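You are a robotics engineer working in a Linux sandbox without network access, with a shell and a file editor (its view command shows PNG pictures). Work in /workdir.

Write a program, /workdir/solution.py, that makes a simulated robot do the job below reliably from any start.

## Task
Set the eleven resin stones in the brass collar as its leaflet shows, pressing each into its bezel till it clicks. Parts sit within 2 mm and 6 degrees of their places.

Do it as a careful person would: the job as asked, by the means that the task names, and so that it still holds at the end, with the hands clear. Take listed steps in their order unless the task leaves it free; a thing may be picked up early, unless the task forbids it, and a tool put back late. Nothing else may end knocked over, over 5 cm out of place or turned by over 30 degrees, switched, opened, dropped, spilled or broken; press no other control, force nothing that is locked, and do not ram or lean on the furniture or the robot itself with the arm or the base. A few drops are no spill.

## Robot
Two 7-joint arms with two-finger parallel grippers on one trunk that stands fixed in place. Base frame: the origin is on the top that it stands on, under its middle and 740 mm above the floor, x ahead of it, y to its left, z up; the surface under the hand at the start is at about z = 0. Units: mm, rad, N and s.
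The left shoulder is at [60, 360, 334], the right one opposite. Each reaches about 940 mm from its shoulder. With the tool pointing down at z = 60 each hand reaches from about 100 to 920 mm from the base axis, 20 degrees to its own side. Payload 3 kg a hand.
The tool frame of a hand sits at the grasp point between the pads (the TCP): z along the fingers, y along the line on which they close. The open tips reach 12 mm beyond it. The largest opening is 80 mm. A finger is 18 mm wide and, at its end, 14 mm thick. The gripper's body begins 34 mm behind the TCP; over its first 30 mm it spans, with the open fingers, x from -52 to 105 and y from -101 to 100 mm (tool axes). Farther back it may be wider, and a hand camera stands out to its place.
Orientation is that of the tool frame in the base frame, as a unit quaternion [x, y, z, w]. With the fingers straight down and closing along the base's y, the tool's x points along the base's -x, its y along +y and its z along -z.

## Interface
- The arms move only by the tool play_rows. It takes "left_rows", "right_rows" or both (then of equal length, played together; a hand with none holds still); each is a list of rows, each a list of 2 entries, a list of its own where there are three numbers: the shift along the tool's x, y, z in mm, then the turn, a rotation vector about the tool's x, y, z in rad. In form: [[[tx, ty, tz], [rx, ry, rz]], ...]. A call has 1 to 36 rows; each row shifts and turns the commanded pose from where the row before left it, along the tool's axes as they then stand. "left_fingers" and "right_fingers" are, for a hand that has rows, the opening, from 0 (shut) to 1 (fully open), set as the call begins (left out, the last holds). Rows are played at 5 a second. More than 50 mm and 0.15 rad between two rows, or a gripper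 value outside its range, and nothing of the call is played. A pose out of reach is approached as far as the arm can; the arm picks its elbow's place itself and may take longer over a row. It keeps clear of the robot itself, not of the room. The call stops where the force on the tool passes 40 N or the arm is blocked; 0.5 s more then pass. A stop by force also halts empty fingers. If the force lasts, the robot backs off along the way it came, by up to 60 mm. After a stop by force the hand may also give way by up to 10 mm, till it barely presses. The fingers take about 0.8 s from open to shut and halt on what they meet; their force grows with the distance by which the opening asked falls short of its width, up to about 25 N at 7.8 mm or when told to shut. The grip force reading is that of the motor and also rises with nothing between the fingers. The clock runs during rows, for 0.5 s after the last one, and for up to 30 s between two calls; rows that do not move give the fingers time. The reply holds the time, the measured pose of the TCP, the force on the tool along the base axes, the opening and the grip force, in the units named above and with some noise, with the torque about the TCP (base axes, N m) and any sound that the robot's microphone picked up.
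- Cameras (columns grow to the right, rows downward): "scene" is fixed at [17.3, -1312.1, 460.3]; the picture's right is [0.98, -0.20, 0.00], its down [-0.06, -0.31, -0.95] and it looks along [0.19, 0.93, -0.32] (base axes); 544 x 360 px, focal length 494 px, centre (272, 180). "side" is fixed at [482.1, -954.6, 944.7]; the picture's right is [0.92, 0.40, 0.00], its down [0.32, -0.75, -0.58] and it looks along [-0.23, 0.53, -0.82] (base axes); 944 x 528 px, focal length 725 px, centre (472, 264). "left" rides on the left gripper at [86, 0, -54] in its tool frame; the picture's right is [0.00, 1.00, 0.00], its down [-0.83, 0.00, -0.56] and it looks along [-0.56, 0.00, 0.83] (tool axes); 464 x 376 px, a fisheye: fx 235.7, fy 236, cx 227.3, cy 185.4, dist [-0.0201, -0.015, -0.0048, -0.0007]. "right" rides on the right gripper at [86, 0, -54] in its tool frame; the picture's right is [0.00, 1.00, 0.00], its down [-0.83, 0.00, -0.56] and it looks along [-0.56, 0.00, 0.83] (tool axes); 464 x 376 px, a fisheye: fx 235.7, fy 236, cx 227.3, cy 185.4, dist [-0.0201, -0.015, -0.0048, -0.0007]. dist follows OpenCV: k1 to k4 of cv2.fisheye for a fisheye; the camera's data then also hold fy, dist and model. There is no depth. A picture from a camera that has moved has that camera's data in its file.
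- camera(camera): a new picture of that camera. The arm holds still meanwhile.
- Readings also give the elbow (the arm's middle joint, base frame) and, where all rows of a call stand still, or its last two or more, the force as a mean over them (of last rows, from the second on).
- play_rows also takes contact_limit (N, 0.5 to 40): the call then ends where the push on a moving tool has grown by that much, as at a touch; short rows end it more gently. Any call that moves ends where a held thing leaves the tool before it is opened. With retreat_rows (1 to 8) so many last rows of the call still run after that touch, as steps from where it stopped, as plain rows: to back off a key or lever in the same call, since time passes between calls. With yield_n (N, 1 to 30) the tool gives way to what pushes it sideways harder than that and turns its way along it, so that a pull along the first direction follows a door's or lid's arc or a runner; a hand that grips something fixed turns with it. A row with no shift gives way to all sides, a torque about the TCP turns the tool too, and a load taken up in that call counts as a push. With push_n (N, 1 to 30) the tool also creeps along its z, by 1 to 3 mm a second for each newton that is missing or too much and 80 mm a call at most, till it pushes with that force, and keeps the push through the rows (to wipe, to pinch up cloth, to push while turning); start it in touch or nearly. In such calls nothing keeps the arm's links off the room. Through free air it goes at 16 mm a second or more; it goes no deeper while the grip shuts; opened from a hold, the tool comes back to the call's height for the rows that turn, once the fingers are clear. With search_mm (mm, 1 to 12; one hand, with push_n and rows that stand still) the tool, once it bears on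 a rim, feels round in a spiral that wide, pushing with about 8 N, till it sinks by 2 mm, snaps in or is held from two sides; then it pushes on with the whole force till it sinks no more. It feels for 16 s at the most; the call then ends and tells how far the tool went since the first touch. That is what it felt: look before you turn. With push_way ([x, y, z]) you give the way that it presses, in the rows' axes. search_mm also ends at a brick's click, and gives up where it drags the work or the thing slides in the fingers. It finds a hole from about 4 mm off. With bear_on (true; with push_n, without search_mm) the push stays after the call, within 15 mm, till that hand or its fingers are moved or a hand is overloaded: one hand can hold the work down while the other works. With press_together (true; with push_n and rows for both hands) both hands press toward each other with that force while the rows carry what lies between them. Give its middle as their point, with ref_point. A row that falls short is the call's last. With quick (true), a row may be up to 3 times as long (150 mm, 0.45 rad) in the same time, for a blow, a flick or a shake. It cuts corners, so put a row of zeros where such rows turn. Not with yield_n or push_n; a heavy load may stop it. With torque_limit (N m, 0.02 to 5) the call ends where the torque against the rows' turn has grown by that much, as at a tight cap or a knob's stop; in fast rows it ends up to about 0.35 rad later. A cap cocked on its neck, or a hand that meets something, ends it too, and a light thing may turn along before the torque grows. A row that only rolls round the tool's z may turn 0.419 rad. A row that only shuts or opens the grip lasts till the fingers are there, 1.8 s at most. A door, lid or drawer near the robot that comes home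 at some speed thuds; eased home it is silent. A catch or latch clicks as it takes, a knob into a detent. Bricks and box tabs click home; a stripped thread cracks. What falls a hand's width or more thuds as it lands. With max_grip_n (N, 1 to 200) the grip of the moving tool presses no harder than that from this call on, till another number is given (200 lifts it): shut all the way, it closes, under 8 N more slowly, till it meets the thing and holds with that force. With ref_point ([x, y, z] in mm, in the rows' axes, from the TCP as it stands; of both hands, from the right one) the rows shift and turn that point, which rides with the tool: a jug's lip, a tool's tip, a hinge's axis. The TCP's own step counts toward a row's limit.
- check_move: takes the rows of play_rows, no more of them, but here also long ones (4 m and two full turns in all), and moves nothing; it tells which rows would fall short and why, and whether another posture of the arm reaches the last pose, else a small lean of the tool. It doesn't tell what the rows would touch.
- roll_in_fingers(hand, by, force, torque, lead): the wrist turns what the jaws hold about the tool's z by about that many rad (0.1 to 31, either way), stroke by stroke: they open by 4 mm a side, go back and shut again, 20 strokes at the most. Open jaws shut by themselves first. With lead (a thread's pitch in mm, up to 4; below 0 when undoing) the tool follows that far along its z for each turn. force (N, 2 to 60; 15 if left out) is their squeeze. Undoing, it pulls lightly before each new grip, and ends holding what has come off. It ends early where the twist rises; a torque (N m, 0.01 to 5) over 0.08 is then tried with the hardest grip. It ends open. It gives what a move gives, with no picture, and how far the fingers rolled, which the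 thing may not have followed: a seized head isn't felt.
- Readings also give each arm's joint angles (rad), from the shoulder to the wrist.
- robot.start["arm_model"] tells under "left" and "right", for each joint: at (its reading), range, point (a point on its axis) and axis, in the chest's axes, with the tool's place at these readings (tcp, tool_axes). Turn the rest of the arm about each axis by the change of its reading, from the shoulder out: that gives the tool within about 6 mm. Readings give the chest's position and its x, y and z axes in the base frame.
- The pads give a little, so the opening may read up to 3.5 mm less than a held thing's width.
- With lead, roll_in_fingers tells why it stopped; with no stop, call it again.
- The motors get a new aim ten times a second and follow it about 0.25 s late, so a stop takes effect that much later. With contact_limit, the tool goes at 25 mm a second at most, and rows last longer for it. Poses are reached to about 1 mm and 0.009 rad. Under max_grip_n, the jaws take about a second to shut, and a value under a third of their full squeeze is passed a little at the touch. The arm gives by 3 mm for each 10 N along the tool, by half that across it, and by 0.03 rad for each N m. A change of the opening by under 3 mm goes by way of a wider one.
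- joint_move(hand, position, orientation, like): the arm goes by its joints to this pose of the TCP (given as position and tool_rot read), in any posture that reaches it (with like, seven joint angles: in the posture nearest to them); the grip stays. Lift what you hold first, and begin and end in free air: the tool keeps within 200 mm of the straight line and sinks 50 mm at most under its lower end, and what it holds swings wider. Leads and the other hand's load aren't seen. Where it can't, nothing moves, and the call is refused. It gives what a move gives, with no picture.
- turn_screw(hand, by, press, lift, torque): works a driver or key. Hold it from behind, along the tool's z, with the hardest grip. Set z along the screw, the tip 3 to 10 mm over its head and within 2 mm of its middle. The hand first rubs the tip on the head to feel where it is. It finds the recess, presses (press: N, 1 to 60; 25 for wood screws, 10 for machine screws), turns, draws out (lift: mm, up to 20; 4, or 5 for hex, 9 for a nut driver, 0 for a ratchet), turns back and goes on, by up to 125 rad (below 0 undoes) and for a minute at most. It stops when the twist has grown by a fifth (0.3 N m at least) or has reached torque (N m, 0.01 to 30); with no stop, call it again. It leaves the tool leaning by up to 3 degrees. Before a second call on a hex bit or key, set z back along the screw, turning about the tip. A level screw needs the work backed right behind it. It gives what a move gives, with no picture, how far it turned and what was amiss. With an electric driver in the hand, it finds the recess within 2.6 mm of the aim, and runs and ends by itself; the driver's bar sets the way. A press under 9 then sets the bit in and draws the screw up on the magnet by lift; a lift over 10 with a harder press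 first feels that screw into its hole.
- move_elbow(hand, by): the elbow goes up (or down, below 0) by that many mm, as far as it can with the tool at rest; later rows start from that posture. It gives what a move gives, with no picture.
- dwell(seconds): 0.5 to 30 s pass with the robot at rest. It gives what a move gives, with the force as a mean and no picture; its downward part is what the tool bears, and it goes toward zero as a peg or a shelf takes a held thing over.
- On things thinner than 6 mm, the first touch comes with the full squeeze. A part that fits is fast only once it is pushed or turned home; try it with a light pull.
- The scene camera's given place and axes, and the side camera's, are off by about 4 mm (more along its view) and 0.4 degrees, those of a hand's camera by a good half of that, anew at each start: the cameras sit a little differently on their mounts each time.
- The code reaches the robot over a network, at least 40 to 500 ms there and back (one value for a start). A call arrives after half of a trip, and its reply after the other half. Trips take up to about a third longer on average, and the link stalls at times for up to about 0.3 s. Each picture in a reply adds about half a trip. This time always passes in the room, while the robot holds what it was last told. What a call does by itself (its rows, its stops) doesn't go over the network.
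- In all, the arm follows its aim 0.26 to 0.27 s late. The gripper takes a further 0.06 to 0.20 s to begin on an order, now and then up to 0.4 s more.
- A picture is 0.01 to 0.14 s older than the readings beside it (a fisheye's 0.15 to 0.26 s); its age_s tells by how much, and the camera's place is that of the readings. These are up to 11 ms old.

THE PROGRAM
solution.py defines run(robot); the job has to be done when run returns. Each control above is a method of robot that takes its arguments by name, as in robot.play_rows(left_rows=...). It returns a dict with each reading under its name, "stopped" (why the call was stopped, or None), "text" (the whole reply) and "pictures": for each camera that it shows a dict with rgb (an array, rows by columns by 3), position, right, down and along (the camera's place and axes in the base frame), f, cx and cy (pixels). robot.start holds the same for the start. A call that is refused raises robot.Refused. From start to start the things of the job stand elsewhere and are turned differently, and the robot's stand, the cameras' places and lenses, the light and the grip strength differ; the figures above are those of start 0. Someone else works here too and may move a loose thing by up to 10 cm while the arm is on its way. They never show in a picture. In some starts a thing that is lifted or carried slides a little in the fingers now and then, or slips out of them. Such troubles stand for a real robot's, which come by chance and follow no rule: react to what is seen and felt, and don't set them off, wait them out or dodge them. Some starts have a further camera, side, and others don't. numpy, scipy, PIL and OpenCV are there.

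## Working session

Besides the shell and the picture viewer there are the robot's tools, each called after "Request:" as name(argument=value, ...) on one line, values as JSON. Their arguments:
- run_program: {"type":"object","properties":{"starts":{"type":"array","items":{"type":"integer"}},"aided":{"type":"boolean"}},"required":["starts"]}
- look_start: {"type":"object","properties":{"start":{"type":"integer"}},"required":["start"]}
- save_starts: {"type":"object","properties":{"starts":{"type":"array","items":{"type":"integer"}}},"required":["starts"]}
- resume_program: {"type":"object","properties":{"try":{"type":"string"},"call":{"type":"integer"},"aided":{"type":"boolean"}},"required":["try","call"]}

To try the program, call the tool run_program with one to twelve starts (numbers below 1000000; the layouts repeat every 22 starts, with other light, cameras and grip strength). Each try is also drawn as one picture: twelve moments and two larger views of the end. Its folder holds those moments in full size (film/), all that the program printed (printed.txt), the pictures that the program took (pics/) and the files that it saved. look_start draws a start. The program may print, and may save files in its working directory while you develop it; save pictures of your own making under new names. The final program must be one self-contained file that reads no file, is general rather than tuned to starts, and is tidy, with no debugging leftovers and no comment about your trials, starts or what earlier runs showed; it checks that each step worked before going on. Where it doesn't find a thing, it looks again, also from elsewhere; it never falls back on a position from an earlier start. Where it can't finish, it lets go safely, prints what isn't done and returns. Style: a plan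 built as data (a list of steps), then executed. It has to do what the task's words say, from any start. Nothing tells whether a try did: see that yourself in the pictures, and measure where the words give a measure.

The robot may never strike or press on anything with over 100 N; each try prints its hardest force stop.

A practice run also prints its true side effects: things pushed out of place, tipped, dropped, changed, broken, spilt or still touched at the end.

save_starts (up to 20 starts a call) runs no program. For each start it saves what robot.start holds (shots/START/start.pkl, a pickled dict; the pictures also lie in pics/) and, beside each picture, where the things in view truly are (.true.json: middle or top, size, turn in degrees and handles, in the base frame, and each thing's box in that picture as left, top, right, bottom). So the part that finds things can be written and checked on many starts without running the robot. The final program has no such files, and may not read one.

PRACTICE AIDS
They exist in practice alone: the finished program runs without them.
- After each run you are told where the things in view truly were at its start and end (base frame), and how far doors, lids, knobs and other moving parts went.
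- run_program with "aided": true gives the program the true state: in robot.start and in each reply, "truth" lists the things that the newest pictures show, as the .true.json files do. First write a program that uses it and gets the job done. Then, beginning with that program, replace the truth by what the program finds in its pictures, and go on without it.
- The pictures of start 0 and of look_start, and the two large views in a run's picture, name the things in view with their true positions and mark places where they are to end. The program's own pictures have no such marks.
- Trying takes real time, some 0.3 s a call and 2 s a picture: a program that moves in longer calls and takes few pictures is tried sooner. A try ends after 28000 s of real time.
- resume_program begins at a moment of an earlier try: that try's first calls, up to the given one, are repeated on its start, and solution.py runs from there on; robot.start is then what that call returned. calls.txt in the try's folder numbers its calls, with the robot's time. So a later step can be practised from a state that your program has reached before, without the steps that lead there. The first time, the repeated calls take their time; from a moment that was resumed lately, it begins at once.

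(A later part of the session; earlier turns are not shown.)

```bash
cd /workdir; cat src/a_parts.py src/c_plan.py
```

```text
"""Set the eleven resin stones in the brass collar, in the order of its leaflet.

The right arm does the work and its hand camera does the looking. Lengths are in mm and angles
in degrees. A pose of the tool is (x, y, z, yaw, pitch, roll): all angles zero is fingers down,
closing along y, and pitch tilts the fingertips towards the side that carries the camera.
"""
import itertools
import re
from dataclasses import dataclass, replace
from functools import cache, cached_property

import cv2
import numpy as np
from scipy.ndimage import gaussian_filter1d, gaussian_laplace, map_coordinates
from scipy.optimize import least_squares
from scipy.spatial.transform import Rotation


class Setback(Exception):
    """A step did not go as intended."""


def wrap(angle, period=360.0):
    return (angle + period / 2) % period - period / 2


def heading(yaw):
    yaw = np.radians(yaw)
    return np.stack([np.cos(yaw), np.sin(yaw), 0 * yaw], axis=-1)


def spin(yaw):
    return np.array([heading(yaw), heading(yaw + 90), UP]).T


def length(vectors):
    return np.linalg.norm(vectors, axis=-1)


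def unit(vectors):
    return vectors / length(vectors)[..., None]


def at_height(points, z):
    return np.c_[points[:, :2], np.broadcast_to(z, len(points))]


UP = np.array([0.0, 0.0, 1.0])


# The stones and the collar ------------------------------------------------------------------

WALL = 8.0          # height of a stone's upright side
UPRIGHT, ON_SIDE, UPSIDE_DOWN = 0, 90, 180


@dataclass(frozen=True)
class Cut:
    """A kind of stone: half sizes a and b along its own x and y, no sides if it is domed."""
    name: str
    sides: int
    a: float
    b: float
    thickness: float
    hues: tuple         # the range of its hue
    tint: tuple         # weights of red, green and blue that set it off from other things
    lie: int = UPRIGHT  # its turn about its own x

    @cache
    def lying(self, lie):
        return replace(self, lie=lie)

    @property
    def oval(self):
        return self.a != self.b

    @property
    def period(self):
        """The turn that leaves the outline as it was, or None for a round stone."""
        if self.lie == ON_SIDE:
            return 360
        return 360 / self.sides if self.sides else 180 if self.oval else None

    @property
    def height(self):
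        return self.corners[:, 2].max()

    @property
    def least_relief(self):
        """The contrast, in per cent, that its facets or the highlight on its dome always give."""
        return 0.12 * self.sides if self.sides else 1.4

    def outline(self):
        if self.sides:
            turns = (np.arange(self.sides) + 0.5) * 360 / self.sides + 90 * (self.lie == ON_SIDE)
            return heading(turns) * self.a / np.cos(np.pi / self.sides)
        return heading(np.arange(0, 360, 12)) * [self.a, self.b, 0]

    @cached_property
    def corners(self):
        """Points that span the stone, taken from the spot on the ground under its middle."""
        slope = np.array([0, 0.4, 0.8, 1.45])
        layers = [(1, 0), (0.5, 1)] if self.sides else zip(np.cos(slope), np.sin(slope))
        layers = [(1, 0)] + [(scale, WALL + share * (self.thickness - WALL)) for scale, share in layers]
        points = np.vstack([at_height(scale * self.outline(), z - self.thickness / 2) for scale, z in layers])
        points = Rotation.from_euler("x", self.lie, degrees=True).apply(points)
        return points - points[:, 2].min() * UP

    @cached_property
    def crown(self):
        """The corners of the part that shows its colour: upright faces mostly mirror the ground."""
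        return at_height(self.corners, np.maximum(self.corners[:, 2], 0.55 * self.height))

    def width(self, yaw):
        """Width between fingers whose tool is turned by yaw against the stone."""
        return np.ptp(self.corners @ heading(yaw + 90))

    def rim(self, outside, count=30):
        """Points that far outside the outline, and the outward normals there."""
        if self.sides:
            reach = self.a * np.tan(np.pi / self.sides) * np.linspace(-0.7, 0.7, count // self.sides)
            turns = np.repeat(np.arange(self.sides) * 360 / self.sides, len(reach))
            normals = heading(turns)
            points = self.a * normals + np.tile(reach, self.sides)[:, None] * np.cross(UP, normals)
        else:
            points = self.outline()
            normals = unit(points / [self.a ** 2, self.b ** 2, 1])
        return points + outside * normals, normals


TEAL = Cut("teal", 0, 15.0, 11.0, 13.0, (160, 200), (-1.0, 0.5, 0.5))
ORANGE = Cut("orange", 4, 9.0, 9.0, 12.0, (14, 34), (1.0, -1.4, 0.4))
PURPLE = Cut("purple", 0, 11.5, 8.0, 13.0, (246, 310), (0.66, -1.1, 0.44))
RED = Cut("red", 0, 8.0, 8.0, 13.0, (-25, 14), (1.0, -1.2, 0.2))
BLUE = Cut("blue", 0, 10.5, 10.5, 13.0, (204, 244), (-0.5, -0.5, 1.0))
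GREEN = Cut("green", 6, 10.4, 10.4, 12.0, (90, 156), (-0.6, 1.0, -0.4))
CUTS = (TEAL, ORANGE, PURPLE, RED, BLUE, GREEN)


@dataclass(eq=False)
class Stone:
    cut: Cut
    foot: np.ndarray    # middle of its underside
    yaw: float
    match: float = 1.0  # how well its picture fits the cut, 0 to 1

    def corners(self):
        return self.cut.corners @ spin(self.yaw).T + self.foot

    def crown(self):
        return self.cut.crown @ spin(self.yaw).T + self.foot

    def among(self, others, within):
        """Whether one of the others is of the same cut and lies that near."""
        return any(other.cut.name == self.cut.name and length(other.foot - self.foot) < within
                   for other in others)


@dataclass(frozen=True)
class Bezel:
    cut: Cut
    x: float
    y: float

    def __str__(self):
        return ("middle " if self.y == 0 else "left " if self.y > 0 else "right ") + self.cut.name


# The collar's own frame: origin under the teal bezel at table height, x towards the clasp.
BEZELS = [Bezel(TEAL, 0.0, 0.0)] + [
    Bezel(cut, x, side * y)
    for cut, x, y in ((ORANGE, 10.15, 36.75), (PURPLE, 31.9, 65.65), (RED, 62.4, 81.8),
                      (BLUE, -32.1, 21.35), (GREEN, -10.8, 64.8))
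    for side in (1, -1)]
BOARD_TOP, SEAT, PLATE_TOP, RIM_TOP, PIN_TOP = 19.0, 23.0, 23.6, 26.3, 31.0
BOARD = (-69.5, 181.0, 125.0)                       # from x, to x, half width
OUTER_EDGE = (48.5, 100.9, 106.7)                   # ellipses: middle x, half length, half width
INNER_EDGE = (89.7, 70.0, 69.3)
PLATE_END = 81.0
NECK = np.array([67.0, 0.0, BOARD_TOP])             # bare board inside the collar
PINS = ((-55.0, 0.0), (-11.0, 88.7), (56.0, 107.7), (82.0, 88.0), (168.0, 0.0))
LEAFLET_FOOT, LEAFLET_SLOPE, LEAFLET_TOP = 187.0, 1.6, 270.0
BENCH_HALF_WIDTH, CLUTTER_TOP = 338.0, 55.0         # other people's things stand beyond the bench


def in_ellipse(x, y, ellipse, grow=0.0):
    middle, a, b = ellipse
    return np.hypot((x - middle) / (a + grow), y / (b + grow)) < 1


def on_plate(x, y):
    return in_ellipse(x, y, OUTER_EDGE) & ~in_ellipse(x, y, INNER_EDGE) & (x < PLATE_END)


def on_board(x, y, grow=0.0):
    return (x > BOARD[0] - grow) & (x < BOARD[1] + grow) & (np.abs(y) < BOARD[2] + grow)


def ground_height(x, y):
    """The height at which a loose stone rests there; it rides up on the edge of the plate."""
    ring = 6 * heading(np.arange(0, 360, 30))
    share = min(2 * on_plate(x + ring[:, 0], y + ring[:, 1]).mean(), 1)
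    return BOARD_TOP + share * (RIM_TOP - 1 - BOARD_TOP) if on_board(x, y, grow=3) else 0.0


def rim_lines():
    """Points along the tops of all the bezels' rims, and the normals there."""
    rims = [b.cut.rim(1.3 if b.cut.sides else 1.1) for b in BEZELS]
    points = np.vstack([rim + [b.x, b.y, RIM_TOP] for b, (rim, _) in zip(BEZELS, rims)])
    return points, np.vstack([normals for _, normals in rims])


def plate_lines():
    """Points along the two edges of the brass plate, and the normals that point off it."""
    points, normals = [], []
    for (middle, a, b), extent, sign in ((OUTER_EDGE, 103, 1), (INNER_EDGE, 74, -1)):
        ring = heading(180 + np.linspace(-extent, extent, 60))
        points.append(ring * [a, b, 0] + [middle, 0, PLATE_TOP])
        normals.append(sign * unit(ring * [b, a, 0]))
    return np.vstack(points), np.vstack(normals)


RIM_LINES, PLATE_LINES = rim_lines(), plate_lines()


@dataclass(frozen=True)
class Collar:
    origin: np.ndarray
    yaw: float

    def to_base(self, points):
        return np.asarray(points) @ spin(self.yaw).T + self.origin

    def to_own(self, points):
        return (np.asarray(points) - self.origin) @ spin(self.yaw)

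    def shifted(self, x, y, yaw):
        return Collar(self.origin + [x, y, 0], self.yaw + yaw)

    def seated(self, bezel):
        return Stone(bezel.cut, self.to_base([bezel.x, bezel.y, SEAT]), self.yaw)


# The hand -----------------------------------------------------------------------------------

TIP, PAD, FINGER, FULL_OPENING = 12.0, 9.0, 14.0, 80.0
LENS = np.array([86.0, 0.0, -54.0])


def axes_of(pose):
    return Rotation.from_euler("ZXY", pose[..., [3, 5, 4]] + [0, 0, 180], degrees=True).as_matrix()


def pose_of(position, quaternion):
    yaw, roll, pitch = Rotation.from_quat(quaternion).as_euler("ZXY", degrees=True)
    return np.r_[position, yaw, wrap(pitch - 180), roll]


def moved(pose, shift):
    return pose + np.r_[shift, 0, 0, 0]


def placing(in_tool, point, angles):
    """The pose with these angles that puts a point of the tool at a point of the room."""
    pose = np.insert(np.array(angles, float), [0, 0, 0], 0.0, axis=-1)
    pose[..., :3] = point - axes_of(pose) @ in_tool
    return pose


def shell(low, high, spacing):
    """Points over the faces of a box."""
    lines = [np.linspace(a, b, int(np.ceil((b - a) / spacing)) + 1) for a, b in zip(low, high)]
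    points = np.array(list(itertools.product(*lines)))
    return points[((points == low) | (points == high)).any(axis=1)]


def finger_points():
    """One shut finger: a straight tip, then a shank that slants outwards."""
    points = shell((-PAD, 0, -34), (PAD, FINGER, TIP), 4.6)
    points[:, 1] += np.clip(-6 - points[:, 2], 0, 20)
    return points


FINGER_POINTS = finger_points()
BODY_BOXES = (((-20, -101, -46), (20, 101, -34), 9), ((-31, -101, -90), (31, 101, -46), 14),
              ((-52, -17, -82), (-31, 17, -47), 9), ((-50, -50, -260), (50, 50, -110), 50))
CAMERA_POINTS = np.array([(x, y, z) for x, z in ((111, -66), (96, -49), (90, -84), (76, -69))
                          for y in (-12.5, 0, 12.5)])
BODY_POINTS = np.vstack([shell(*box) for box in BODY_BOXES] + [CAMERA_POINTS])
BODY_EDGES = np.vstack([shell(low, high, 36) for low, high, _ in BODY_BOXES[:3]] + [CAMERA_POINTS])


def fingers(opening):
    left = FINGER_POINTS + [0, opening / 2, 0]
    return left, left * [1, -1, 1]


# Room for the hand --------------------------------------------------------------------------

SHOULDER = np.array([60.0, -360.0, 334.0])
MOST_TWIST = 108.0
LEAST_SPAN = ((45, 58), (215.0, 233.0))     # shoulder to wrist, by twist: the wrist bulges on one side
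COLUMNS = (((66.0, -354.0), 99.0), ((0.0, 0.0), 80.0))      # keep-outs: arm's foot, camera pole
FINGER_LEEWAY = 8.0                                 # the fingers may come this much closer to them
MARGINS = (4, 2, 1, 0)
TRAVEL_HEIGHT = 50.0                                # of the fingertips on their way
CARRY_HEIGHT, CLEARANCE = 20.0, 7.0                 # of a carried stone: over the mat, over things
TIPPED = 49.0                                       # the pitch to which the hand turns a stone over
OVERHEAD = 160.0                                    # height of the camera for a look from above


def bearing_of(point):
    return np.degrees(np.arctan2(point[..., 1] - SHOULDER[1], point[..., 0] - SHOULDER[0]))


def twist_of(pose):
    """The tool's yaw against the direction in which the arm points."""
    return wrap(pose[..., 3] - bearing_of(pose))


def line(start, end, step):
    """Poses from start to end, at most step apart, turning the way that the wrist allows."""
    change = end - start
    change[3] = bearing_of(end) + twist_of(end) - bearing_of(start) - twist_of(start)
    count = int(max(length(change[:3]) / step, np.abs(change[3:]).sum() / 8)) + 1
    return start + np.linspace(0, 1, count + 1)[:, None] * change


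def chain(poses, step):
    return np.vstack([poses[0]] + [line(a, b, step)[1:] for a, b in zip(poses, poses[1:])])


def carried(points, poses):
    """Points of the tool's frame in the base frame, for each of the poses."""
    return points @ axes_of(poses).transpose(0, 2, 1) + poses[:, None, :3]


def wrist_spans(poses):
    """Distances from the shoulder to the wrist joint, with the elbow up."""
    along = axes_of(poses)[:, :, 2]
    flange = poses[:, :3] - 207 * along - SHOULDER
    wrist = flange - 88 * heading(bearing_of(poses))
    for _ in range(4):
        span, way = length(wrist)[:, None], unit(wrist)
        bend = np.arccos(np.clip((span ** 2 + 393 ** 2 - 327 ** 2) / (2 * 393 * span), -1, 1)) + 0.21
        forearm = way * np.cos(bend) - unit(UP - way * way[:, 2:]) * np.sin(bend)
        wrist = flange - 88 * unit(forearm - along * (forearm * along).sum(axis=1)[:, None])
    return length(wrist)


def leeway(poses, opening):
    """How far each pose is from the limits of the robot itself."""
    tips = [(x, side * (opening / 2 + FINGER), TIP) for x in (-PAD, PAD) for side in (-1, 1)]
    twists = twist_of(poses)
    rooms = [wrist_spans(poses) - np.interp(twists, *LEAST_SPAN), MOST_TWIST - np.abs(twists)]
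    for own, extra in ((np.array(tips), FINGER_LEEWAY), (BODY_EDGES, 0.0)):
        points = carried(own, poses)[..., :2]
        rooms += [length(points - centre).min(axis=1) - radius + extra for centre, radius in COLUMNS]
    return np.min(rooms, axis=0)


class Terrain:
    """A height map, in the collar's frame, of all that the hand has to keep clear of.

    The leaflet is taken to span the whole bench, and to stand farther back only where a stone lies.
    """
    CORNER, SIZE = np.array([-330, -520]), (760, 1040)

    def __init__(self, collar, stones, without=None):
        self.collar, self.stones = collar, [stone for stone in stones if stone is not without]
        x, y = np.ogrid[tuple(slice(c, c + n) for c, n in zip(self.CORNER, self.SIZE))]
        heights = np.zeros(self.SIZE)
        heights[(np.abs(x - 133) < 14) & (np.abs(y) < 148)] = 7             # the board's brackets
        heights[on_board(x, y)] = BOARD_TOP
        heights[in_ellipse(x, y, INNER_EDGE, 9) & ~in_ellipse(x, y, INNER_EDGE)] = PLATE_TOP
        heights[on_plate(x, y)] = RIM_TOP
        for pin_x, pin_y in PINS:
            heights[np.hypot(x - pin_x, np.abs(y) - pin_y) < 2.6] = PIN_TOP
        heights = np.maximum(heights, CLUTTER_TOP * (np.abs(y) > BENCH_HALF_WIDTH))
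        leaflet_foot = np.full(y.shape, LEAFLET_FOOT)
        for stone_x, stone_y, _ in (collar.to_own(stone.foot) for stone in stones):
            leaflet_foot = np.maximum(leaflet_foot, (stone_x + 12) * (np.abs(y - stone_y) < 60))
< truncated lines 383-389 >
....7)
        self.grown = {m: cv2.dilate(heights, cv2.getStructuringElement(cv2.MORPH_ELLIPSE, (2 * m + 1,) * 2))
                      for m in (*MARGINS, 7)}

    def gap(self, points, margin):
        """Least height of the points over the map, with everything on it widened by margin."""
        own = self.collar.to_own(points)
        cells = np.clip(np.round(own[..., :2] - self.CORNER).astype(int), 0, np.subtract(self.SIZE, 1))
        return (own[..., 2] - self.grown[margin][cells[..., 0], cells[..., 1]]).min(axis=-1)

    def admitted(self, poses, opening, margin, load=None, least_leeway=None):
        """At which of the poses there is room for the hand and its load (in the tool's frame)."""
        good = leeway(poses, opening) > (margin if least_leeway is None else least_leeway)
        parts = [(np.vstack(fingers(opening)), margin, 0.3),
                 (BODY_POINTS, 7 if margin > 2 else 4, 1.5 + margin / 2)]
        for own, widening, least in parts + ([] if load is None else [(load, margin // 2, -0.6)]):
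            chosen = np.flatnonzero(good)
            for first in range(0, len(chosen), 500):
                batch = chosen[first:first + 500]
                good[batch] = self.gap(carried(own, poses[batch]), widening) > least
        return good

    def admits(self, poses, *args, **options):
        return self.admitted(np.atleast_2d(poses), *args, **options).all()

    def gates(self, pose, opening, load):
        """The pose itself, and poses nearby by way of which the hand can leave it."""
        steps = ((0, 25), (35, 10), (-50, 20), (60, 0), (80, 30), (-100, 40))
        gates = [moved(pose, out * heading(bearing_of(pose)) + up * UP) for out, up in steps]
        righted = np.r_[gates[0][:4], 25, 0]
        least = min(leeway(pose[None], opening)[0] - 2, -4)
        return [pose] + [gate for gate in (*gates, righted)
                         if self.admits(line(pose, gate, 8)[1:], opening, 0, load, least_leeway=least)]

    def routes(self, start, end, opening, load):
        """Ways between two poses above the work, the shortest first."""
        firsts, lasts = self.gates(start, opening, load), self.gates(end, opening, load)
        hubs = [[]] + [[np.r_[SHOULDER[:2] + 275 * heading(b)[:2], 95, b, 30, 0]] for b in (-30, 0, 30, 60)]
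        ways = [[a, *hub, b] for a in firsts for hub in hubs for b in lasts]
        for way in sorted(ways, key=lambda w: length(np.diff([start, *w, end], axis=0)[:, :3]).sum()):
            if all(self.admits(line(a, b, 8)[1:], opening, 4, load) for a, b in zip(way, way[1:])):
                yield [*way, end]

    def lowered(self, way, opening, load):
        """The same way, but no higher than the hand and its load need to be, with gentle slopes."""
        poses = chain(way, 5)
        rooms = [carried(load, poses)[..., 2].min(axis=1) - self.collar.origin[2] - CARRY_HEIGHT,
                 self.gap(carried(np.vstack([*fingers(opening), load]), poses), 7) - CLEARANCE,
                 self.gap(carried(BODY_POINTS, poses), 7) - 2 * CLEARANCE]
        covered = np.r_[0, np.cumsum(length(np.diff(poses[:, :2], axis=0)))]
        slopes = 0.7 * np.clip(np.abs(covered - covered[:, None]) - 8, 0, None)
        poses[:, 2] = np.minimum(poses[:, 2], (poses[:, 2] - np.min(rooms, axis=0) - slopes).max(axis=1))
        kept = [way[0]]
        for pose, following in zip(poses[1:], poses[2:]):
            if len(line(kept[-1], following, 16)) > 2:
                kept.append(pose)
        return [*kept[1:], poses[-1]]


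# Ways to meet a stone -----------------------------------------------------------------------

def slant(pose, lean):
    """The shift that lifts the hand by 1 mm, along its own axis (lean 1) or upright (lean 0)."""
    along = axes_of(pose)[:, 2]
    return UP + lean * along * [1, 1, 0] / along[2]


class Approach:
    def raised(self, stone, rise):
        pose = self.pose(stone)
        return pose + np.multiply.outer(rise, np.r_[slant(pose, self.lean), 0, 0, 0])

    def descent(self, stone, collar):
        """Poses from the height at which the hand travels down to the stone."""
        top = max(collar.origin[2] + TRAVEL_HEIGHT - stone.foot[2] - self.height, 20)
        return self.raised(stone, np.array([top] + [r for r in (31, 22, 15, 9, 4, self.lowest) if r < top]))


@dataclass(frozen=True)
class Grip(Approach):
    turn: float             # the tool's yaw against the stone's
    pitch: float
    lean: float = 1.0
    play: float = 4.0       # between each open finger and the stone
    height: float = 3.8     # of the pads' lower corner over the stone's foot
    lowest: float = 0.0     # the hand may stay this far above its pose
    least_margin: int = 2

    def opening(self, stone):
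        return stone.cut.width(self.turn) + 2 * self.play

    def pose(self, stone):
        """The pads' lower corners go just behind the stone's middle, or ahead of it to turn it over."""
        yaw, pitch = stone.yaw + self.turn, np.radians(self.pitch)
        edge, lead = (PAD, -5.5) if pitch < 0 else (-PAD, min(PAD, 1.1 / np.tan(pitch + 0.01)))
        corner = stone.foot + self.height * UP + lead * heading(yaw)
        return placing([edge, 0, TIP], corner, (yaw, self.pitch, 0))

    def work(self, stone):
        return [self.pose(stone)]

    def load(self, stone):
        """The stone's corners in the tool's frame, once it is held."""
        pose = self.pose(stone)
        return (stone.corners() - pose[:3]) @ axes_of(pose)

    def fits(self, stone, terrain, margin):
        """Whether there is room on the whole way down, with open fingers and with the stone."""
        poses, opening = self.descent(stone, terrain.collar), self.opening(stone)
        shut = opening - 2 * self.play
        return (terrain.admits(poses, opening, margin) and terrain.admits(poses[-1], shut, margin)
                and terrain.admits(poses[:-1], shut, margin, self.load(stone)))


@dataclass(frozen=True, eq=False)
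class Drag(Approach):
    """The corner of one open finger bears on the stone's top and slides it along."""
    offset: np.ndarray      # the tool's pose, its position taken from the stone's foot
    shift: np.ndarray
    height: float
    lean: float
    lowest = 0.0
    least_margin = 1

    def opening(self, stone):
        return FULL_OPENING

    def pose(self, stone):
        return moved(self.offset, stone.foot)

    def work(self, stone):
        return [moved(self.pose(stone), shift - 2 * UP) for shift in (0, self.shift)]

    def fits(self, stone, terrain, margin):
        poses = self.descent(stone, terrain.collar)
        poses = np.vstack([line(pose, moved(pose, self.shift), 6) for pose in poses])
        return terrain.admits(poses, FULL_OPENING, margin, least_leeway=-4)


def square_turns(cut):
    """The tool's yaws against a stone at which the pads lie flat on its sides."""
    if cut.period is None:
        return np.arange(-180.0, 180.0, 10.0)
    return wrap(np.arange(0, 360, cut.period) + (90 if cut.sides else 0))


def ranked(grips, stone, terrain, margins):
    """The grips that fit, the handiest and roomiest first."""
    poses = np.array([grip.raised(stone, grip.lowest) for grip in grips])
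    hopeful = terrain.admitted(poses, min(grip.opening(stone) for grip in grips), min(margins))
    options = [(abs(grip.pitch - 25) / 5 + (twist / 45) ** 2 + 1 - grip.lean + 10 / (margin + 1), k, margin)
               for k, (grip, twist) in enumerate(zip(grips, twist_of(poses))) if hopeful[k]
               for margin in margins]
    for _, k, margin in sorted(options):
        if hopeful[k] and grips[k].fits(stone, terrain, margin):
            hopeful[k] = False
            yield grips[k]


def setting_grip(target, terrain, pitch):
    """The best way to bring a stone, held at that pitch, down into its bezel, or None."""
    grips = [Grip(turn, pitch, lean=0.0, play=1.5, lowest=1.5) for turn in square_turns(target.cut)]
    return next(ranked(grips, target, terrain, MARGINS), None)


def pulling_grip(target, terrain):
    """The roomiest way to take hold of a stone that sits in its bezel, or None."""
    kinds = ([Grip(turn, 25, lean=0.0, play=play, height=4.8) for turn in square_turns(target.cut)]
             for play in (4.0, 3.0, 2.0))
    return next((grip for grips in kinds for grip in ranked(grips, target, terrain, (4, 2, 1))), None)


def direct_grips(stone, target, terrain, margins):
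    """Grips from which the stone can go straight into its bezel."""
    grips = [Grip(turn, pitch, lean) for turn in square_turns(stone.cut)
             for pitch in (25, 30, 35) for lean in (1.0, 0.0)]
    settable = cache(lambda pitch: setting_grip(target, terrain, pitch))
    if stone.cut.lie == UPRIGHT and not on_plate(*terrain.collar.to_own(stone.foot)[:2]):
        yield from (grip for grip in ranked(grips, stone, terrain, margins) if settable(grip.pitch))


def rough_grips(stone, terrain, tight=True):
    """Any grips that get the stone off an awkward place, roomy ones first, high ones on the board."""
    either_way = stone.cut.oval or stone.cut.lie == ON_SIDE
    turns = np.arange(-180.0, 180.0, 90.0) if either_way else square_turns(stone.cut)
    kinds = [(4.0, 3.0, (4,)), (3.0, 3.0, (4, 2) if tight else (4,))]       # play, height, margins
    if tight and on_board(*terrain.collar.to_own(stone.foot)[:2]):
        kinds += [(3.0, 5.5, (4, 2)), (2.0, 6.5, (1,))]
    for play, height, margins in kinds:
        grips = [Grip(turn, pitch, lean, play, height, least_margin=min(2, *margins)) for turn in turns
                 for pitch in (-20, -10, 0, 10, 20, 25, 30, 35, 40, 44) for lean in (1.0, 0.0)]
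        yield from ranked(grips, stone, terrain, margins)


def tipping_grips(stone, terrain, margins=(4, 2)):
    """Grips that turn a stone from its side onto its foot, or from its top onto its side."""
    if stone.cut.lie == UPRIGHT:
        return ()
    if stone.cut.lie == ON_SIDE:
        return ranked([Grip(90.0, -10, lean=0.0, height=3.0)], stone, terrain, margins)
    turns = (-90, 90) if stone.cut.oval else square_turns(stone.cut)
    grips = ranked([Grip(turn, -32, lean=0.0, height=2.0) for turn in turns], stone, terrain, margins)
    return (grip for grip in grips if abs(twist_of(grip.pose(stone))) > 50)    # else the wrist is at its end


def open_spots(collar):
    """Places on the mat beside the board, where the hand has room to turn any way."""
    return collar.to_base([(x, side * y, 0) for x in range(-20, 81, 20) for y in range(165, 270, 20)
                           for side in (-1, 1)])


def resting_places(cut, grip, near, terrain):
    """Where near that point, and how turned, a stone held by that grip can be put down."""
    def awkwardness(spot):
        crowding = sum(max(0, 70 - length(spot - other.foot)) for other in terrain.stones)
        return length(spot - near) / 10 + crowding

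    for spot in sorted(open_spots(terrain.collar), key=awkwardness):
        for twist in sorted(range(-80, 81, 20), key=abs):
            placed = Stone(cut, spot, bearing_of(spot) + twist - grip.turn)
            if grip.fits(placed, terrain, 4):
                yield placed


def bearing_down(poses, terrain):
    """Those of the poses that leave room for the open hand when it sinks under its own push."""
    return poses[terrain.admitted(moved(poses, -2.5 * UP), FULL_OPENING, 2, least_leeway=-3)]


def fingertip_poses(stone, terrain):
    """Poses that put the corner of one open finger on the stone's top, the best first."""
    outward = heading(bearing_of(stone.foot))
    angles = np.array(list(itertools.product(
        np.arange(-100, 101, 5) + bearing_of(stone.foot), np.arange(10, 58, 2.5), range(-15, 16, 3))))
    poses, costs = [], []
    for side, (inset, off_top) in itertools.product((-1, 1), ((3, 0), (0, 0), (0, 0.25 * stone.cut.b))):
        top = stone.foot + stone.cut.height * UP + off_top * outward
        corner = [-PAD, side * (FULL_OPENING / 2 + FINGER - inset), TIP]
        trials = bearing_down(placing(corner, top, angles), terrain)
        tilts = np.abs(trials[:, 5]) / 8 + np.abs(trials[:, 4] - 30) / 20
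        poses.extend(trials)
        costs.extend(off_top - inset + tilts - np.minimum(leeway(trials, FULL_OPENING), 8))
    return np.array(poses)[np.argsort(costs)][::1 + len(poses) // 250]


def slides(stone, poses, terrain):
    """The shifts that are free for the stone, those of the poses that can follow, and the cost."""
    def snags(shift, margin):
        return (terrain.gap((outline + shift)[:, None], margin) < 0).sum()

    outline = at_height(silhouette(stone.corners()[:, :2], 36)[0] @ stone.corners(), stone.foot[2] + 2)
    hemmed_in = on_board(*terrain.collar.to_own(stone.foot)[:2])
    for way in heading(np.arange(0, 360, 15)):
        able, worst = poses, 0
        for distance in range(4, 161, 4):
            shift = distance * way
            worst = max(worst, snags(shift, 0 if hemmed_in or distance <= 8 else 4))
            if not len(able) or worst > snags(0, 0) + 4 * hemmed_in:
                break
            if distance % 8 == 0:
                able = moved(bearing_down(moved(able, shift), terrain), -shift)
            if distance % 16 == 0 and len(able):
                yield shift, able, distance + 15 * worst


def drags(stone, terrain):
    """Drags that end where the stone can be gripped, then those that bring it nearer to that."""
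    def ways(shift, poses):
        options = (Drag(moved(pose, -stone.foot), shift, stone.cut.height, lean)
                   for pose in poses[:12] for lean in (1.0, 0.0))
        return itertools.islice((drag for drag in options if drag.fits(stone, terrain, 2)), 3)

    def remoteness(slide):
        return length(open_spots(terrain.collar) - stone.foot - slide[0]).min()

    free = sorted(slides(stone, fingertip_poses(stone, terrain), terrain), key=lambda slide: slide[2])
    for shift, poses, _ in free:
        if any(rough_grips(replace(stone, foot=stone.foot + shift), terrain, tight=False)):
            yield from ways(shift, poses)
    for shift, poses, _ in sorted(free, key=remoteness):
        yield from ways(shift, poses)


def viewpoints(point, terrain):
    """Poses that give a close look at a point."""
    for distance, pitch, twist in itertools.product((55, 85, 120, 170), (25, 35, 45), (0, -30, 30, -70, 70)):
        pose = placing([0, 0, distance], point + 19 * UP, (bearing_of(point) + twist, pitch, 0))
        if terrain.admits(pose, FULL_OPENING, 4, least_leeway=10):
            yield pose


def overhead_views(point, twist, opening, terrain):
    """Poses that put the camera straight above a point, with that twist if there is room."""
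    lens = np.r_[point[:2], terrain.collar.origin[2] + OVERHEAD]
    for pitch, turn in itertools.product((25, 35), (twist, 0, -45, 45, -90, 90)):
        pose = placing(LENS, lens, (bearing_of(point) + np.clip(turn, -90, 90), pitch, 0))
        if terrain.admits(pose, opening, 4):
            yield pose
```

```bash
cd /workdir; cat src/e_job.py
```

```text
# The job ------------------------------------------------------------------------------------

HIGH_VIEWS = [np.array([385.0, y, 300.0, 0.0, 25.0, 0.0]) for y in (-300, -450, -130, 20)]
HOME = HIGH_VIEWS[0]
UPRIGHT_ARM = [0.2, -0.3, 0.0, 2.4, 0.0, 1.4, 0.2]     # joint angles with the elbow on top
OBLIQUE_PITCH = 15.0    # below this pitch the camera sees a stone under the fingers too obliquely
STRAYED = 15.0          # a stone found this far from its last place gets a closer look
ABOVE_BEZEL = 7.0       # of a stone's foot over its seat, for the last look
IN_BEZEL = 2.9          # a foot nearer to the seat than this has passed the rim
MOST_ASKEW = 4.0        # a stone that is turned by more than this in its bezel is set again


@dataclass(frozen=True)
class Load:
    """A stone in the fingers."""
    cut: Cut
    grip: Grip
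    foot: np.ndarray    # in the tool's frame
    turn: float         # the tool's yaw against the stone's

    def at(self, pose):
        return Stone(self.cut, pose[:3] + axes_of(pose) @ self.foot, pose[3] - self.turn)

    def corners(self, pose):
        """In the tool's frame, if the stone is level at that pose."""
        return (self.at(pose).corners() - pose[:3]) @ axes_of(pose)

    def pose_for(self, foot, yaw):
        return placing(self.foot, foot, (yaw + self.turn, self.grip.pitch, 0))

    def tipped(self):
        """The load as it will lie once the hand has turned it over."""
        cut, grip = self.cut.lying(self.cut.lie - 90), Grip(90.0, TIPPED, lean=0.0, height=3.0)
        pose = grip.pose(Stone(cut, np.zeros(3), 0.0))
        return Load(cut, grip, -pose[:3] @ axes_of(pose), grip.turn)


class Job:
    def __init__(self, robot):
        self.arm = Arm(robot)
        self.board = None   # the collar as first measured; it has some play between the pins
        self.collar = None
        self.loose = []     # stones that lie about
        self.done = []      # bezels that hold their stone
        self.load = None
        self.lean = 0.0     # of the way by which the hand last went down
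        self.upset = False  # whether a stone may have fallen or been tipped over
        self.wary = False   # whether the fingers met something on their last way down

    # Knowing where things are

    def terrain(self, without=None, filled=None):
        bezels = self.done if filled is None else filled
        return Terrain(self.board, self.loose + [self.collar.seated(bezel) for bezel in bezels], without)

    def observe(self):
        """Take a picture, bring the list of loose stones up to date, and return those seen."""
        shot = self.arm.shot()
        seated = [self.collar.seated(bezel) for bezel in self.done]
        seen = [stone for stone in find_stones(shot, self.board, seated)
                if all(length(stone.foot - other.foot) > 10 for other in seated)]
        if self.upset:
            seen = [way_up(shot, stone) for stone in seen]
        if self.load:
            held = self.load.at(self.arm.pose)
            seen = [s for s in seen if not shot.covers(held, shot.project(s.crown().mean(axis=0)), slack=15)]
        missed = [fit_stone(shot, stone, (4, 3, 2)) for stone in self.loose
                  if shot.faces(stone) and not stone.among(seen, 16)]
        seen += [stone for stone in missed if stone.match > 0.6]
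        sure = [stone for stone in seen if shot.faces(stone)]
        kept = [stone for stone in self.loose if not shot.faces(stone) and not stone.among(sure, 16)]
        self.loose = sure + kept + [s for s in seen if not shot.faces(s) and not s.among(kept, 16)]
        dbg("saw", [f"{s.cut.name[:2]}{s.cut.lie or ''}{s.foot[:2]}{s.yaw:.0f}/{s.match:.2f}" for s in sure], "of", len(self.loose))  #DBG
        return seen

    def look_again(self, stone):
        near = [other for other in self.observe() if other.among([stone], 130)]
        if not near:
            raise Setback(f"the {stone.cut.name} stone is not where it was")
        found = min(near, key=lambda other: length(other.foot - stone.foot))
        period = found.cut.period
        found.yaw = stone.yaw + (wrap(found.yaw - stone.yaw, period) if period else 0)
        self.loose = [found] + [other for other in self.loose if not other.among([found], 15)]
        dbg_stone("look", found)  #DBG
        return found

    def look_closely(self, stone):
        """Look at a stone from close by, and once more if it has moved."""
        for _ in range(2):
            views = itertools.islice(viewpoints(stone.foot, self.terrain()), 6)
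            if not any(self.travel(pose) for pose in views):
                raise Setback(f"there is no close view of the {stone.cut.name} stone")
            expected, stone = stone, self.look_again(stone)
            if length(stone.foot - expected.foot) < STRAYED:
                break
        return stone

    def look_down_on(self, stone):
        """A picture from straight above the stone, where its outline tells its turn best."""
        views = overhead_views(stone.foot, twist_of(self.arm.pose), self.arm.gap, self.terrain())
        any(self.travel(pose) for pose in itertools.islice(views, 4))
        return self.arm.shot()

    def follow_collar(self, shot):
        collar, _, agreeing = fit_collar([shot], self.collar, (4, 2, 2))
        dbg("collar", collar.origin, collar.yaw, agreeing)  #DBG
        if agreeing > 40:
            self.collar = collar

    def view(self, x, y, height, yaw=0.0):
        """Bring the camera over a point of the collar's frame."""
        lens = self.board.to_base([x, y, height])
        return self.travel(placing(LENS, lens, (self.board.yaw + yaw, 25, 0)))

    def wanted(self, cut):
        return sum(bezel.cut is cut and bezel not in self.done for bezel in BEZELS)

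    def candidates(self, cut):
        """The loose stones of that cut, no more than are wanted, the surest first."""
        stones = [stone for stone in self.loose if stone.cut.name == cut.name]
        return sorted(stones, key=lambda stone: -stone.match)[:self.wanted(cut)]

    def nearest(self, cut, point):
        if not self.candidates(cut):
            raise Setback(f"no {cut.name} stone is in sight")
        return min(self.candidates(cut), key=lambda stone: length(stone.foot - point))

    # Getting about

    def travel(self, end, opening=None, then=()):
        """Go to a pose above the work, if there is a way there and on to further poses."""
        self.raise_elbow()
        if opening and opening > self.arm.gap + 15:
            self.arm.set_fingers(opening)       # the check of a move counts the fingers as they stand
        corners = self.load.corners(end) if self.load else None
        widest, wound_up = max(self.arm.gap, opening or 0), False
        for route in itertools.islice(self.terrain().routes(self.arm.pose, end, widest, corners), 3):
            if self.arm.reaches(*route, *then):
                cramped = leeway(chain([self.arm.pose, *route], 20), widest).min() < 30
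                self.arm.go(*route, step=18 if cramped else 35, opening=opening)
                return True
            wound_up = length(self.arm.pose[:3] - HOME[:3]) > 20
        return wound_up and self.unwind() and self.travel(end, opening, then)

    def carry(self, place, grip, height):
        """Take the stone in the fingers over a place; low down if it can be, so that it cannot fall far."""
        arm, terrain = self.arm, self.terrain()
        top, end = self.cleared(), grip.descent(place, self.board)[0]
        corners = self.load.corners(end)
        routes = terrain.routes(top, end, arm.gap, corners) if abs(end[4] - top[4]) < 10 else ()
        route = next((r for r in itertools.islice(routes, 3) if arm.reaches(top, *r, grip.pose(place))), None)
        if route:
            arm.go(*terrain.lowered([arm.pose, top, *route, grip.raised(place, height)], arm.gap, corners))
        else:
            dbg("HIGH carry")  #DBG
            self.rise()
            if not self.travel(end, then=grip.work(place)):
                return False
        self.lean = grip.lean
        return True

    def raise_elbow(self):
        """Bring the elbow back on top if the shoulder has turned over or it has swung out to the side."""
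        if abs(self.arm.swivel) > 1.6:
            self.unwind()
        if abs(self.arm.swivel) > 0.9:
            self.arm.move_elbow(200)

    def unwind(self):
        """Rise well clear of the work and go by the joints to the arm's usual posture, if it can be done."""
        arm = self.arm
        dbg("UNWIND", arm.reading["right_joint angles"])  #DBG
        gates = self.terrain().gates(arm.pose, arm.gap, None)
        gates.sort(key=lambda gate: -leeway(gate[None], arm.gap)[0])
        for gate, pitch in itertools.product(gates, (HOME[4], arm.pose[4])):
            above = np.r_[HOME[:3], bearing_of(HOME) + twist_of(gate), pitch, 0]
            if arm.reaches(gate, above):
                arm.go(gate, above, step=18)
                arm.go_by_joints(HOME, UPRIGHT_ARM)
                return True
        dbg("UNWIND failed")  #DBG
        return False

    def approach(self, stone, options):
        """Hover over a stone by one of the options, till a last picture agrees with the plan.

        Returns the option, or None if none will do, and the stone as last seen.
        """
        for _ in range(4):
            for way in itertools.islice(options(stone), 15):
                if self.travel(way.descent(stone, self.board)[0], way.opening(stone), way.work(stone)):
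                    break
            else:
                return None, stone
            self.lean, planned = way.lean, stone
            if way.pose(stone)[4] > OBLIQUE_PITCH:
                stone = self.look_again(stone)
            if length(stone.foot - planned.foot) > STRAYED:
                stone = self.look_closely(stone)
            unchanged = stone.cut == planned.cut and length(stone.foot - planned.foot) < 4
            if unchanged and way.fits(stone, self.terrain(stone), way.least_margin):
                dbg("WAY", way)  #DBG
                return way, stone
        raise Setback(f"no two pictures of the {stone.cut.name} stone agree")

    def cleared(self):
        """The pose, back along the way down, that has the fingertips at the height for travel."""
        pose = self.arm.pose
        lowest = carried(np.vstack(fingers(self.arm.gap)), pose[None])[..., 2].min()
        return moved(pose, max(self.board.origin[2] + TRAVEL_HEIGHT - lowest, 0) * slant(pose, self.lean))

    def rise(self):
        if self.cleared()[2] > self.arm.pose[2] + 3:
            self.arm.go(self.cleared(), step=12)

    # Handling a stone

    def hover(self, stone, grip):
        if not self.travel(grip.descent(stone, self.board)[0], grip.opening(stone)):
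            raise Setback(f"there is no way to the place of the {stone.cut.name} stone")
        self.lean = grip.lean

    def grasp(self, stone, grip):
        arm, pose = self.arm, grip.pose(stone)
        arm.go(grip.raised(stone, 14))
        arm.settle(grip.raised(stone, 14), 1.0)
        self.wary = arm.feel(moved(pose, 0.5 * UP), limit=5, step=2.0) and arm.pose[2] > pose[2] + 2
        if self.wary:
            raise Setback(f"the fingers met something beside the {stone.cut.name} stone")
        arm.settle(pose, 1.0)
        arm.set_fingers(0)
        if not -5 < arm.gap - stone.cut.width(grip.turn) < 2.5:
            raise Setback(f"the fingers shut to {arm.gap:.0f} mm on the {stone.cut.name} stone")
        foot = (stone.foot - arm.pose[:3]) @ axes_of(arm.pose) * [1, 0, 1]
        turn = grip.turn + (0 if stone.cut.sides else wrap(arm.pose[3] - pose[3]))
        self.load = Load(stone.cut, grip, foot, turn)

    def comes_free(self):
        """Lift the gripped stone a little; if the collar comes with it, put it back and let go."""
        low = self.arm.pose
        self.arm.go(moved(low, 5 * UP), step=2)
        if self.arm.weight() < 0.5:
            return True
        self.arm.feel(low)
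        self.let_go(1.5)
        return False

    def pick(self, stone, grip):
        self.grasp(stone, grip)
        self.loose.remove(stone)
        if on_plate(*self.board.to_own(stone.foot)[:2]) and not self.comes_free():
            raise Setback(f"the {stone.cut.name} stone is fast in the collar")
        self.arm.go(grip.raised(stone, CARRY_HEIGHT), step=12)
        self.check_load()

    def check_load(self):
        if self.arm.gap < 8:
            raise Setback(f"the {self.load.cut.name} stone slipped out of the fingers")

    def let_go(self, play):
        self.arm.set_fingers(max(self.arm.gap, self.load.cut.width(self.load.turn)) + 2 * play)
        self.load = None
        self.rise()

    def put_down(self, near, suits=lambda place: True):
        """Lay the stone in the fingers on a free place of the mat, and return that place."""
        arm, load = self.arm, self.load
        places = resting_places(load.cut, load.grip, near, self.terrain())
        for place in itertools.islice(filter(suits, places), 12):
            if self.carry(place, load.grip, CARRY_HEIGHT):
                self.observe()
                if load.grip.fits(place, self.terrain(), 2):
                    break
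        else:
            raise Setback(f"there is no place for the {load.cut.name} stone")
        self.check_load()
        arm.go(load.grip.raised(place, 10), step=15)
        arm.feel(load.pose_for(place.foot - 1.5 * UP, place.yaw), limit=3, step=1.0)
        self.let_go(load.grip.play)
        return place

    def drag(self, stone, drag):
        """Slide a stone under a fingertip, and return the place where it should end."""
        arm, pose = self.arm, drag.pose(stone)
        arm.go(drag.raised(stone, 12), step=12)
        if not arm.feel(moved(pose, 3.5 * UP), limit=3, step=1.2):
            arm.settle(moved(pose, 3.5 * UP))
            if not any(arm.feel(moved(pose, -depth * UP), limit=2, step=0.5) for depth in (6, 10)):
                raise Setback(f"the fingertip missed the {stone.cut.name} stone")
        arm.slide(drag.shift, force=6.0)
        self.rise()
        return replace(stone, foot=stone.foot + drag.shift)

    def grips_for(self, stone, bezel, roomy=False):
        """The grips that lead into that bezel, once the earlier ones are filled."""
        terrain = self.terrain(stone, filled=BEZELS[:BEZELS.index(bezel)])
        return direct_grips(stone, self.collar.seated(bezel), terrain, (4,) if roomy or self.wary else (4, 2))

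    def improve(self, stone, bezel):
        """Turn a stone over if it is not upright; else carry it to a better place or, at worst, drag it."""
        def suits(place):
            if place.cut.lie != UPRIGHT:
                return any(tipping_grips(place, self.terrain(), (4,)))
            return any(self.grips_for(place, bezel, roomy=True))

        self.upset |= stone.cut.lie != UPRIGHT
        for options in (tipping_grips, rough_grips, drags):
            way, stone = self.approach(stone, lambda stone: options(stone, self.terrain(stone)))
            if way and options is drags:
                return self.look_closely(self.drag(stone, way))
            if way:
                self.pick(stone, way)
                self.load = self.load.tipped() if options is tipping_grips else self.load
                near = stone.foot if self.done else self.collar.seated(bezel).foot
                return self.look_closely(self.put_down(near, suits))
        raise Setback(f"the {stone.cut.name} stone lies out of the hand's reach")

    def make_handy(self, stone, bezel):
        if not any(self.grips_for(stone, bezel, roomy=True)):
            stone = self.look_closely(stone)
        for _ in range(6):
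            if any(self.grips_for(stone, bezel)):
                return stone
            stone = self.improve(stone, bezel)
        raise Setback(f"the {stone.cut.name} stone does not come within reach")

    def take(self, bezel):
        """Pick up a stone for that bezel."""
        stone = self.nearest(bezel.cut, self.collar.seated(bezel).foot)
        for _ in range(3):
            stone = self.make_handy(stone, bezel)
            grip, stone = self.approach(stone, lambda stone: self.grips_for(stone, bezel))
            if grip:
                break
            stone = self.improve(stone, bezel)
        else:
            raise Setback(f"there is no grip on the {bezel} stone")
        if stone.cut.oval:
            stone.yaw = fit_stone(self.look_down_on(stone), stone, (4, 3, 2, 2)).yaw
            dbg_stone("above", stone)  #DBG
            self.hover(stone, grip)
        self.pick(stone, grip)

    def bring(self, bezel):
        """Carry the stone over its bezel."""
        target, load = self.collar.seated(bezel), self.load
        setting = setting_grip(target, self.terrain(), load.grip.pitch)
        if not setting:
            raise Setback(f"there is no room at the {bezel} bezel")
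        turn = load.turn - load.grip.turn + setting.turn
        self.load = replace(load, grip=replace(load.grip, turn=setting.turn), turn=turn)
        if not self.carry(target, setting, ABOVE_BEZEL + 6):
            raise Setback(f"there is no way to the {bezel} bezel")

    def over(self, bezel, height, turn=0.0):
        """The pose that holds the stone that far above its seat."""
        target = self.collar.seated(bezel)
        return self.load.pose_for(target.foot + height * UP, target.yaw + turn)

    def line_up(self, bezel):
        """Hold the stone just over its bezel, and measure both in the same picture."""
        arm, load = self.arm, self.load
        arm.go(self.over(bezel, ABOVE_BEZEL + 1), step=10)
        self.check_load()
        shot = arm.shot()
        self.follow_collar(shot)
        expected = load.at(arm.pose)
        seen = fit_stone(shot, expected, (6, 4, 2, 2), slide=heading(arm.pose[3]))
        dbg("held", (seen.foot - expected.foot) @ spin(arm.pose[3]), seen.match)  #DBG
        dbg_stone("expected", expected); dbg_stone("seen", seen)  #DBG
        if seen.match > 0.25:
            slid = seen.foot - expected.foot
            trust = 1.0 if length(slid) > 3 else 0.5
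            self.load = replace(load, foot=load.foot + trust * slid @ axes_of(arm.pose))

    def insert(self, bezel):
        """Lower the stone into its bezel and push it home."""
        arm = self.arm
        arm.sounds.clear()
        arm.settle(self.over(bezel, 5), 0.55)
        arm.feel(self.over(bezel, -3), limit=4, step=0.6)
        dbg("touch", (arm.pose - self.over(bezel, 0))[:3], arm.sounds)  #DBG
        for radius in (2.5, 4):
            if "snap" not in arm.sounds:
                arm.push(14, search_mm=radius)
                dbg("searched", (arm.pose - self.over(bezel, 0))[:3], arm.sounds)  #DBG
        self.check_load()
        if arm.pose[2] > self.over(bezel, IN_BEZEL + 2 * ("snap" in arm.sounds))[2]:
            raise Setback(f"the {bezel} stone does not go into its bezel")
        arm.push(6)
        self.done.append(bezel)

    def clicked_in_by_itself(self, bezel):
        """Count a stone as set if it left the fingers with a click and now shows in its bezel."""
        for stone in self.loose:
            if "snap" in self.arm.sounds and stone.among([self.collar.seated(bezel)], 5):
                self.loose.remove(stone)
                self.done.append(bezel)
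                return True
        return False

    def sits_true(self, bezel):
        """Whether the stone in that bezel, seen from above, is in its place and not askew."""
        shot = self.look_down_on(self.collar.seated(bezel))
        self.follow_collar(shot)
        target = self.collar.seated(bezel)
        seen = fit_stone(shot, target, (4, 3, 2, 2))
        dbg_stone("seated", seen); dbg("off", seen.foot - target.foot, seen.yaw - target.yaw)  #DBG
        if "snap" not in self.arm.sounds and (seen.match < 0.5 or length(seen.foot - target.foot) > 2.5):
            self.done.remove(bezel)
            raise Setback(f"the {bezel} stone does not lie in its bezel")
        return not bezel.cut.period or seen.match < 0.7 or abs(seen.yaw - target.yaw) < MOST_ASKEW

    def take_out(self, bezel):
        """Lift the stone out of that bezel; False, with empty fingers, if it stays fast."""
        target = self.collar.seated(bezel)
        grip = pulling_grip(target, self.terrain(filled=self.done[:-1]))
        if not grip:
            return False
        self.hover(target, grip)
        self.grasp(target, grip)
        if not self.comes_free():
            return False
        self.done.remove(bezel)
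        return True

    def tap(self, spot, force):
        """Come down on a spot with the shut fingertips; returns the height at which they stopped."""
        arm = self.arm
        hover, above, below = (placing([-PAD, 0, TIP], np.r_[spot[:2], z], (self.board.yaw, 25, 0))
                               for z in (self.board.origin[2] + TRAVEL_HEIGHT, spot[2] + 6, spot[2] - 7))
        if not self.travel(hover, opening=0):
            raise Setback("the collar is out of reach")
        self.lean = 0.0
        arm.go(above, step=10)
        arm.settle(above)
        arm.feel(below, limit=force, step=0.6)
        height = arm.pose[2] - above[2] + 6
        self.rise()
        return height

    # The steps of the plan

    def make_room(self):
        x, y, _ = self.arm.reading["left_position"]
        self.arm.park_left(np.array([x, y + 30, 400.0]), np.array([570.0, 260.0, 420.0]))
        self.arm.go_by_joints(HOME, UPRIGHT_ARM)

    def find_collar(self):
        for pose in HIGH_VIEWS:
            self.arm.go(pose, opening=FULL_OPENING)
            shot = self.arm.shot()
            rough = spot_collar(shot)
            if rough:
                collar, _, agreeing = fit_collar([shot], rough, (4, 3, 2))
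                if agreeing > 40:
                    self.board = self.collar = collar
                    return
        raise Setback("the collar is not in sight")

    def feel_board(self):
        """Touch the board inside the collar to learn its height."""
        offset = self.tap(self.board.to_base(NECK), force=2.5)
        dbg("board", offset)  #DBG
        if abs(offset) > 4.5:
            raise Setback("the board is not at the height expected")
        self.board = self.collar = replace(self.board, origin=self.board.origin + offset * UP)

    def calibrate(self):
        """Measure the collar and the camera's mount together, from several sides."""
        self.arm.set_fingers(FULL_OPENING)
        views = ((9, -45, 175, 60), (-11, 0, 175, 0), (9, 45, 175, -60), (10, 170, 290), (10, -170, 290))
        shots = [self.arm.shot() for view in views if self.view(*view)]
        if len(shots) < 3:
            raise Setback("there are too few views of the collar")
        collar, mount, agreeing = fit_collar(shots, self.collar, (7, 5, 3, 2), self.arm.mount)
        dbg("calibrated", collar.origin, collar.yaw, agreeing); dbg("mount", *mount)  #DBG
        if agreeing < 60:
            raise Setback("the pictures of the collar do not agree")
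        self.board, self.collar, self.arm.mount = collar, collar, mount

    def survey(self):
        """Look over the bench until all the stones that are still to be set are known."""
        def missing():
            return [cut.name for cut in CUTS if len(self.candidates(cut)) < self.wanted(cut)]

        views = [(10, -170, 290), (0, 0, 290), (10, 170, 290)]
        further = [(x, y, 230) for x in (70, -50) for y in (260, 130, 0, -130, -260)]
        for view in views + further:
            if (view in views or missing()) and self.view(*view):
                self.observe()
        if missing():
            raise Setback("stones not in sight: " + ", ".join(missing()))

    def lay_out(self, cut):
        """Make the stones of that cut handy, each on its own side, so that none crosses set ones."""
        def side(stone):
            return self.board.to_own(stone.foot)[1]

        bezels = [bezel for bezel in BEZELS if bezel.cut is cut]
        for bezel, known in zip(bezels, sorted(self.candidates(cut), key=side, reverse=True)):
            stone = self.make_handy(self.nearest(cut, known.foot), bezel)
            if side(stone) * np.sign(bezel.y) < -BOARD[2] / 2:
                self.improve(stone, bezel)

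    def set_stone(self, bezel):
        if bezel not in self.done and not self.clicked_in_by_itself(bezel):
            self.arm.sounds.clear()
            self.take(bezel)
            self.bring(bezel)
            self.line_up(bezel)
            self.insert(bezel)
            self.let_go(1.5)
        true = self.sits_true(bezel)
        if true and self.arm.sounds[-1:] != ["snap"]:
            self.press(bezel)
        if not (true and "snap" in self.arm.sounds) and any(self.take_out(bezel) for _ in range(3)):
            raise Setback(f"the {bezel} stone " + ("did not click" if true else "went in askew"))
        dbg("SET", bezel)  #DBG

    def press(self, bezel):
        height = self.tap(self.collar.seated(bezel).foot + bezel.cut.thickness * UP, force=15)
        dbg("pressed", bezel, height, self.arm.sounds)  #DBG
        if abs(height) > 4:
            raise Setback(f"the {bezel} stone is not at the height of its seat")

    def inspect(self):
        """Check in a picture that every bezel holds its stone."""
        if not self.view(10, 0, 190):
            raise Setback("there is no view of the collar")
        shot = self.arm.shot()
        self.follow_collar(shot)
        for bezel in BEZELS:
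            target = self.collar.seated(bezel)
            seen = fit_stone(shot, target)
            dbg("inspect", bezel, seen.foot - target.foot, seen.yaw - target.yaw, seen.match)  #DBG
            if seen.match < 0.3 or length(seen.foot - target.foot) > 3:
                raise Setback(f"the {bezel} stone does not show in its bezel")

    def withdraw(self):
        if self.board and not self.travel(HOME):
            self.arm.go(moved(self.arm.pose, 60 * UP))

    # After a setback

    def empty_hand(self):
        if self.load and self.arm.gap < 8:
            self.load = None
        if not self.load:
            self.arm.set_fingers(self.arm.gap + 4)
        self.rise()
        if self.load:
            self.put_down(self.arm.pose[:3])

    def lay_down(self):
        """Lower the stone in the fingers onto whatever is below, and let go."""
        if self.load:
            self.arm.feel(moved(self.arm.pose, -self.arm.pose[2] * UP), limit=3, step=2.0)
            self.lean = 0.0
            self.let_go(2.0)


@dataclass(frozen=True)
class Step:
    name: str
    action: object
    arguments: tuple = ()
    attempts: int = 4
    needed: bool = True


PLAN = [
    Step("make room for the right arm", Job.make_room),
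    Step("find the collar", Job.find_collar),
    Step("feel the board", Job.feel_board, needed=False),
    Step("measure the collar", Job.calibrate),
    Step("find the stones", Job.survey, attempts=2, needed=False),
    *[Step(f"lay out the {cut.name} stones", Job.lay_out, (cut,), needed=False) for cut in CUTS],
    *[Step(f"set the {bezel} stone", Job.set_stone, (bezel,), attempts=7) for bezel in BEZELS],
    *[Step(f"make sure of the {bezel} stone", Job.press, (bezel,), attempts=2, needed=False)
      for bezel in BEZELS],
    Step("check the collar", Job.inspect, attempts=2),
]


def succeeds(job, name, action, *arguments):
    try:
        action(job, *arguments)
    except (Setback, job.arm.robot.Refused) as setback:
        print(f"{name}: {setback}")
        dbg("SETBACK", setback)  #DBG
        return False
    return True


def recover(job):
    """Get the fingers empty and the hand clear, and see where the stones are now."""
    job.upset = True
    if not any(succeeds(job, "empty the hand", Job.empty_hand) for _ in range(3)):
        succeeds(job, "lay the stone down", Job.lay_down)
    succeeds(job, "look round", Job.survey)


def carry_out(job, step):
    """Try a step till it works, and put things in order after each failure."""
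    for _ in range(step.attempts):
        dbg("=====", step.name, _)  #DBG
        if succeeds(job, step.name, step.action, *step.arguments):
            return True
        if job.board:
            recover(job)
    return False


def run(robot):
    job, remaining = Job(robot), list(PLAN)
    while remaining and (carry_out(job, remaining[0]) or not remaining[0].needed):
        remaining.pop(0)
    succeeds(job, "withdraw", Job.withdraw)
    if remaining:
        print("Not done: " + "; ".join(step.name for step in remaining if step.needed))
    else:
        print("All eleven stones are set.")
```

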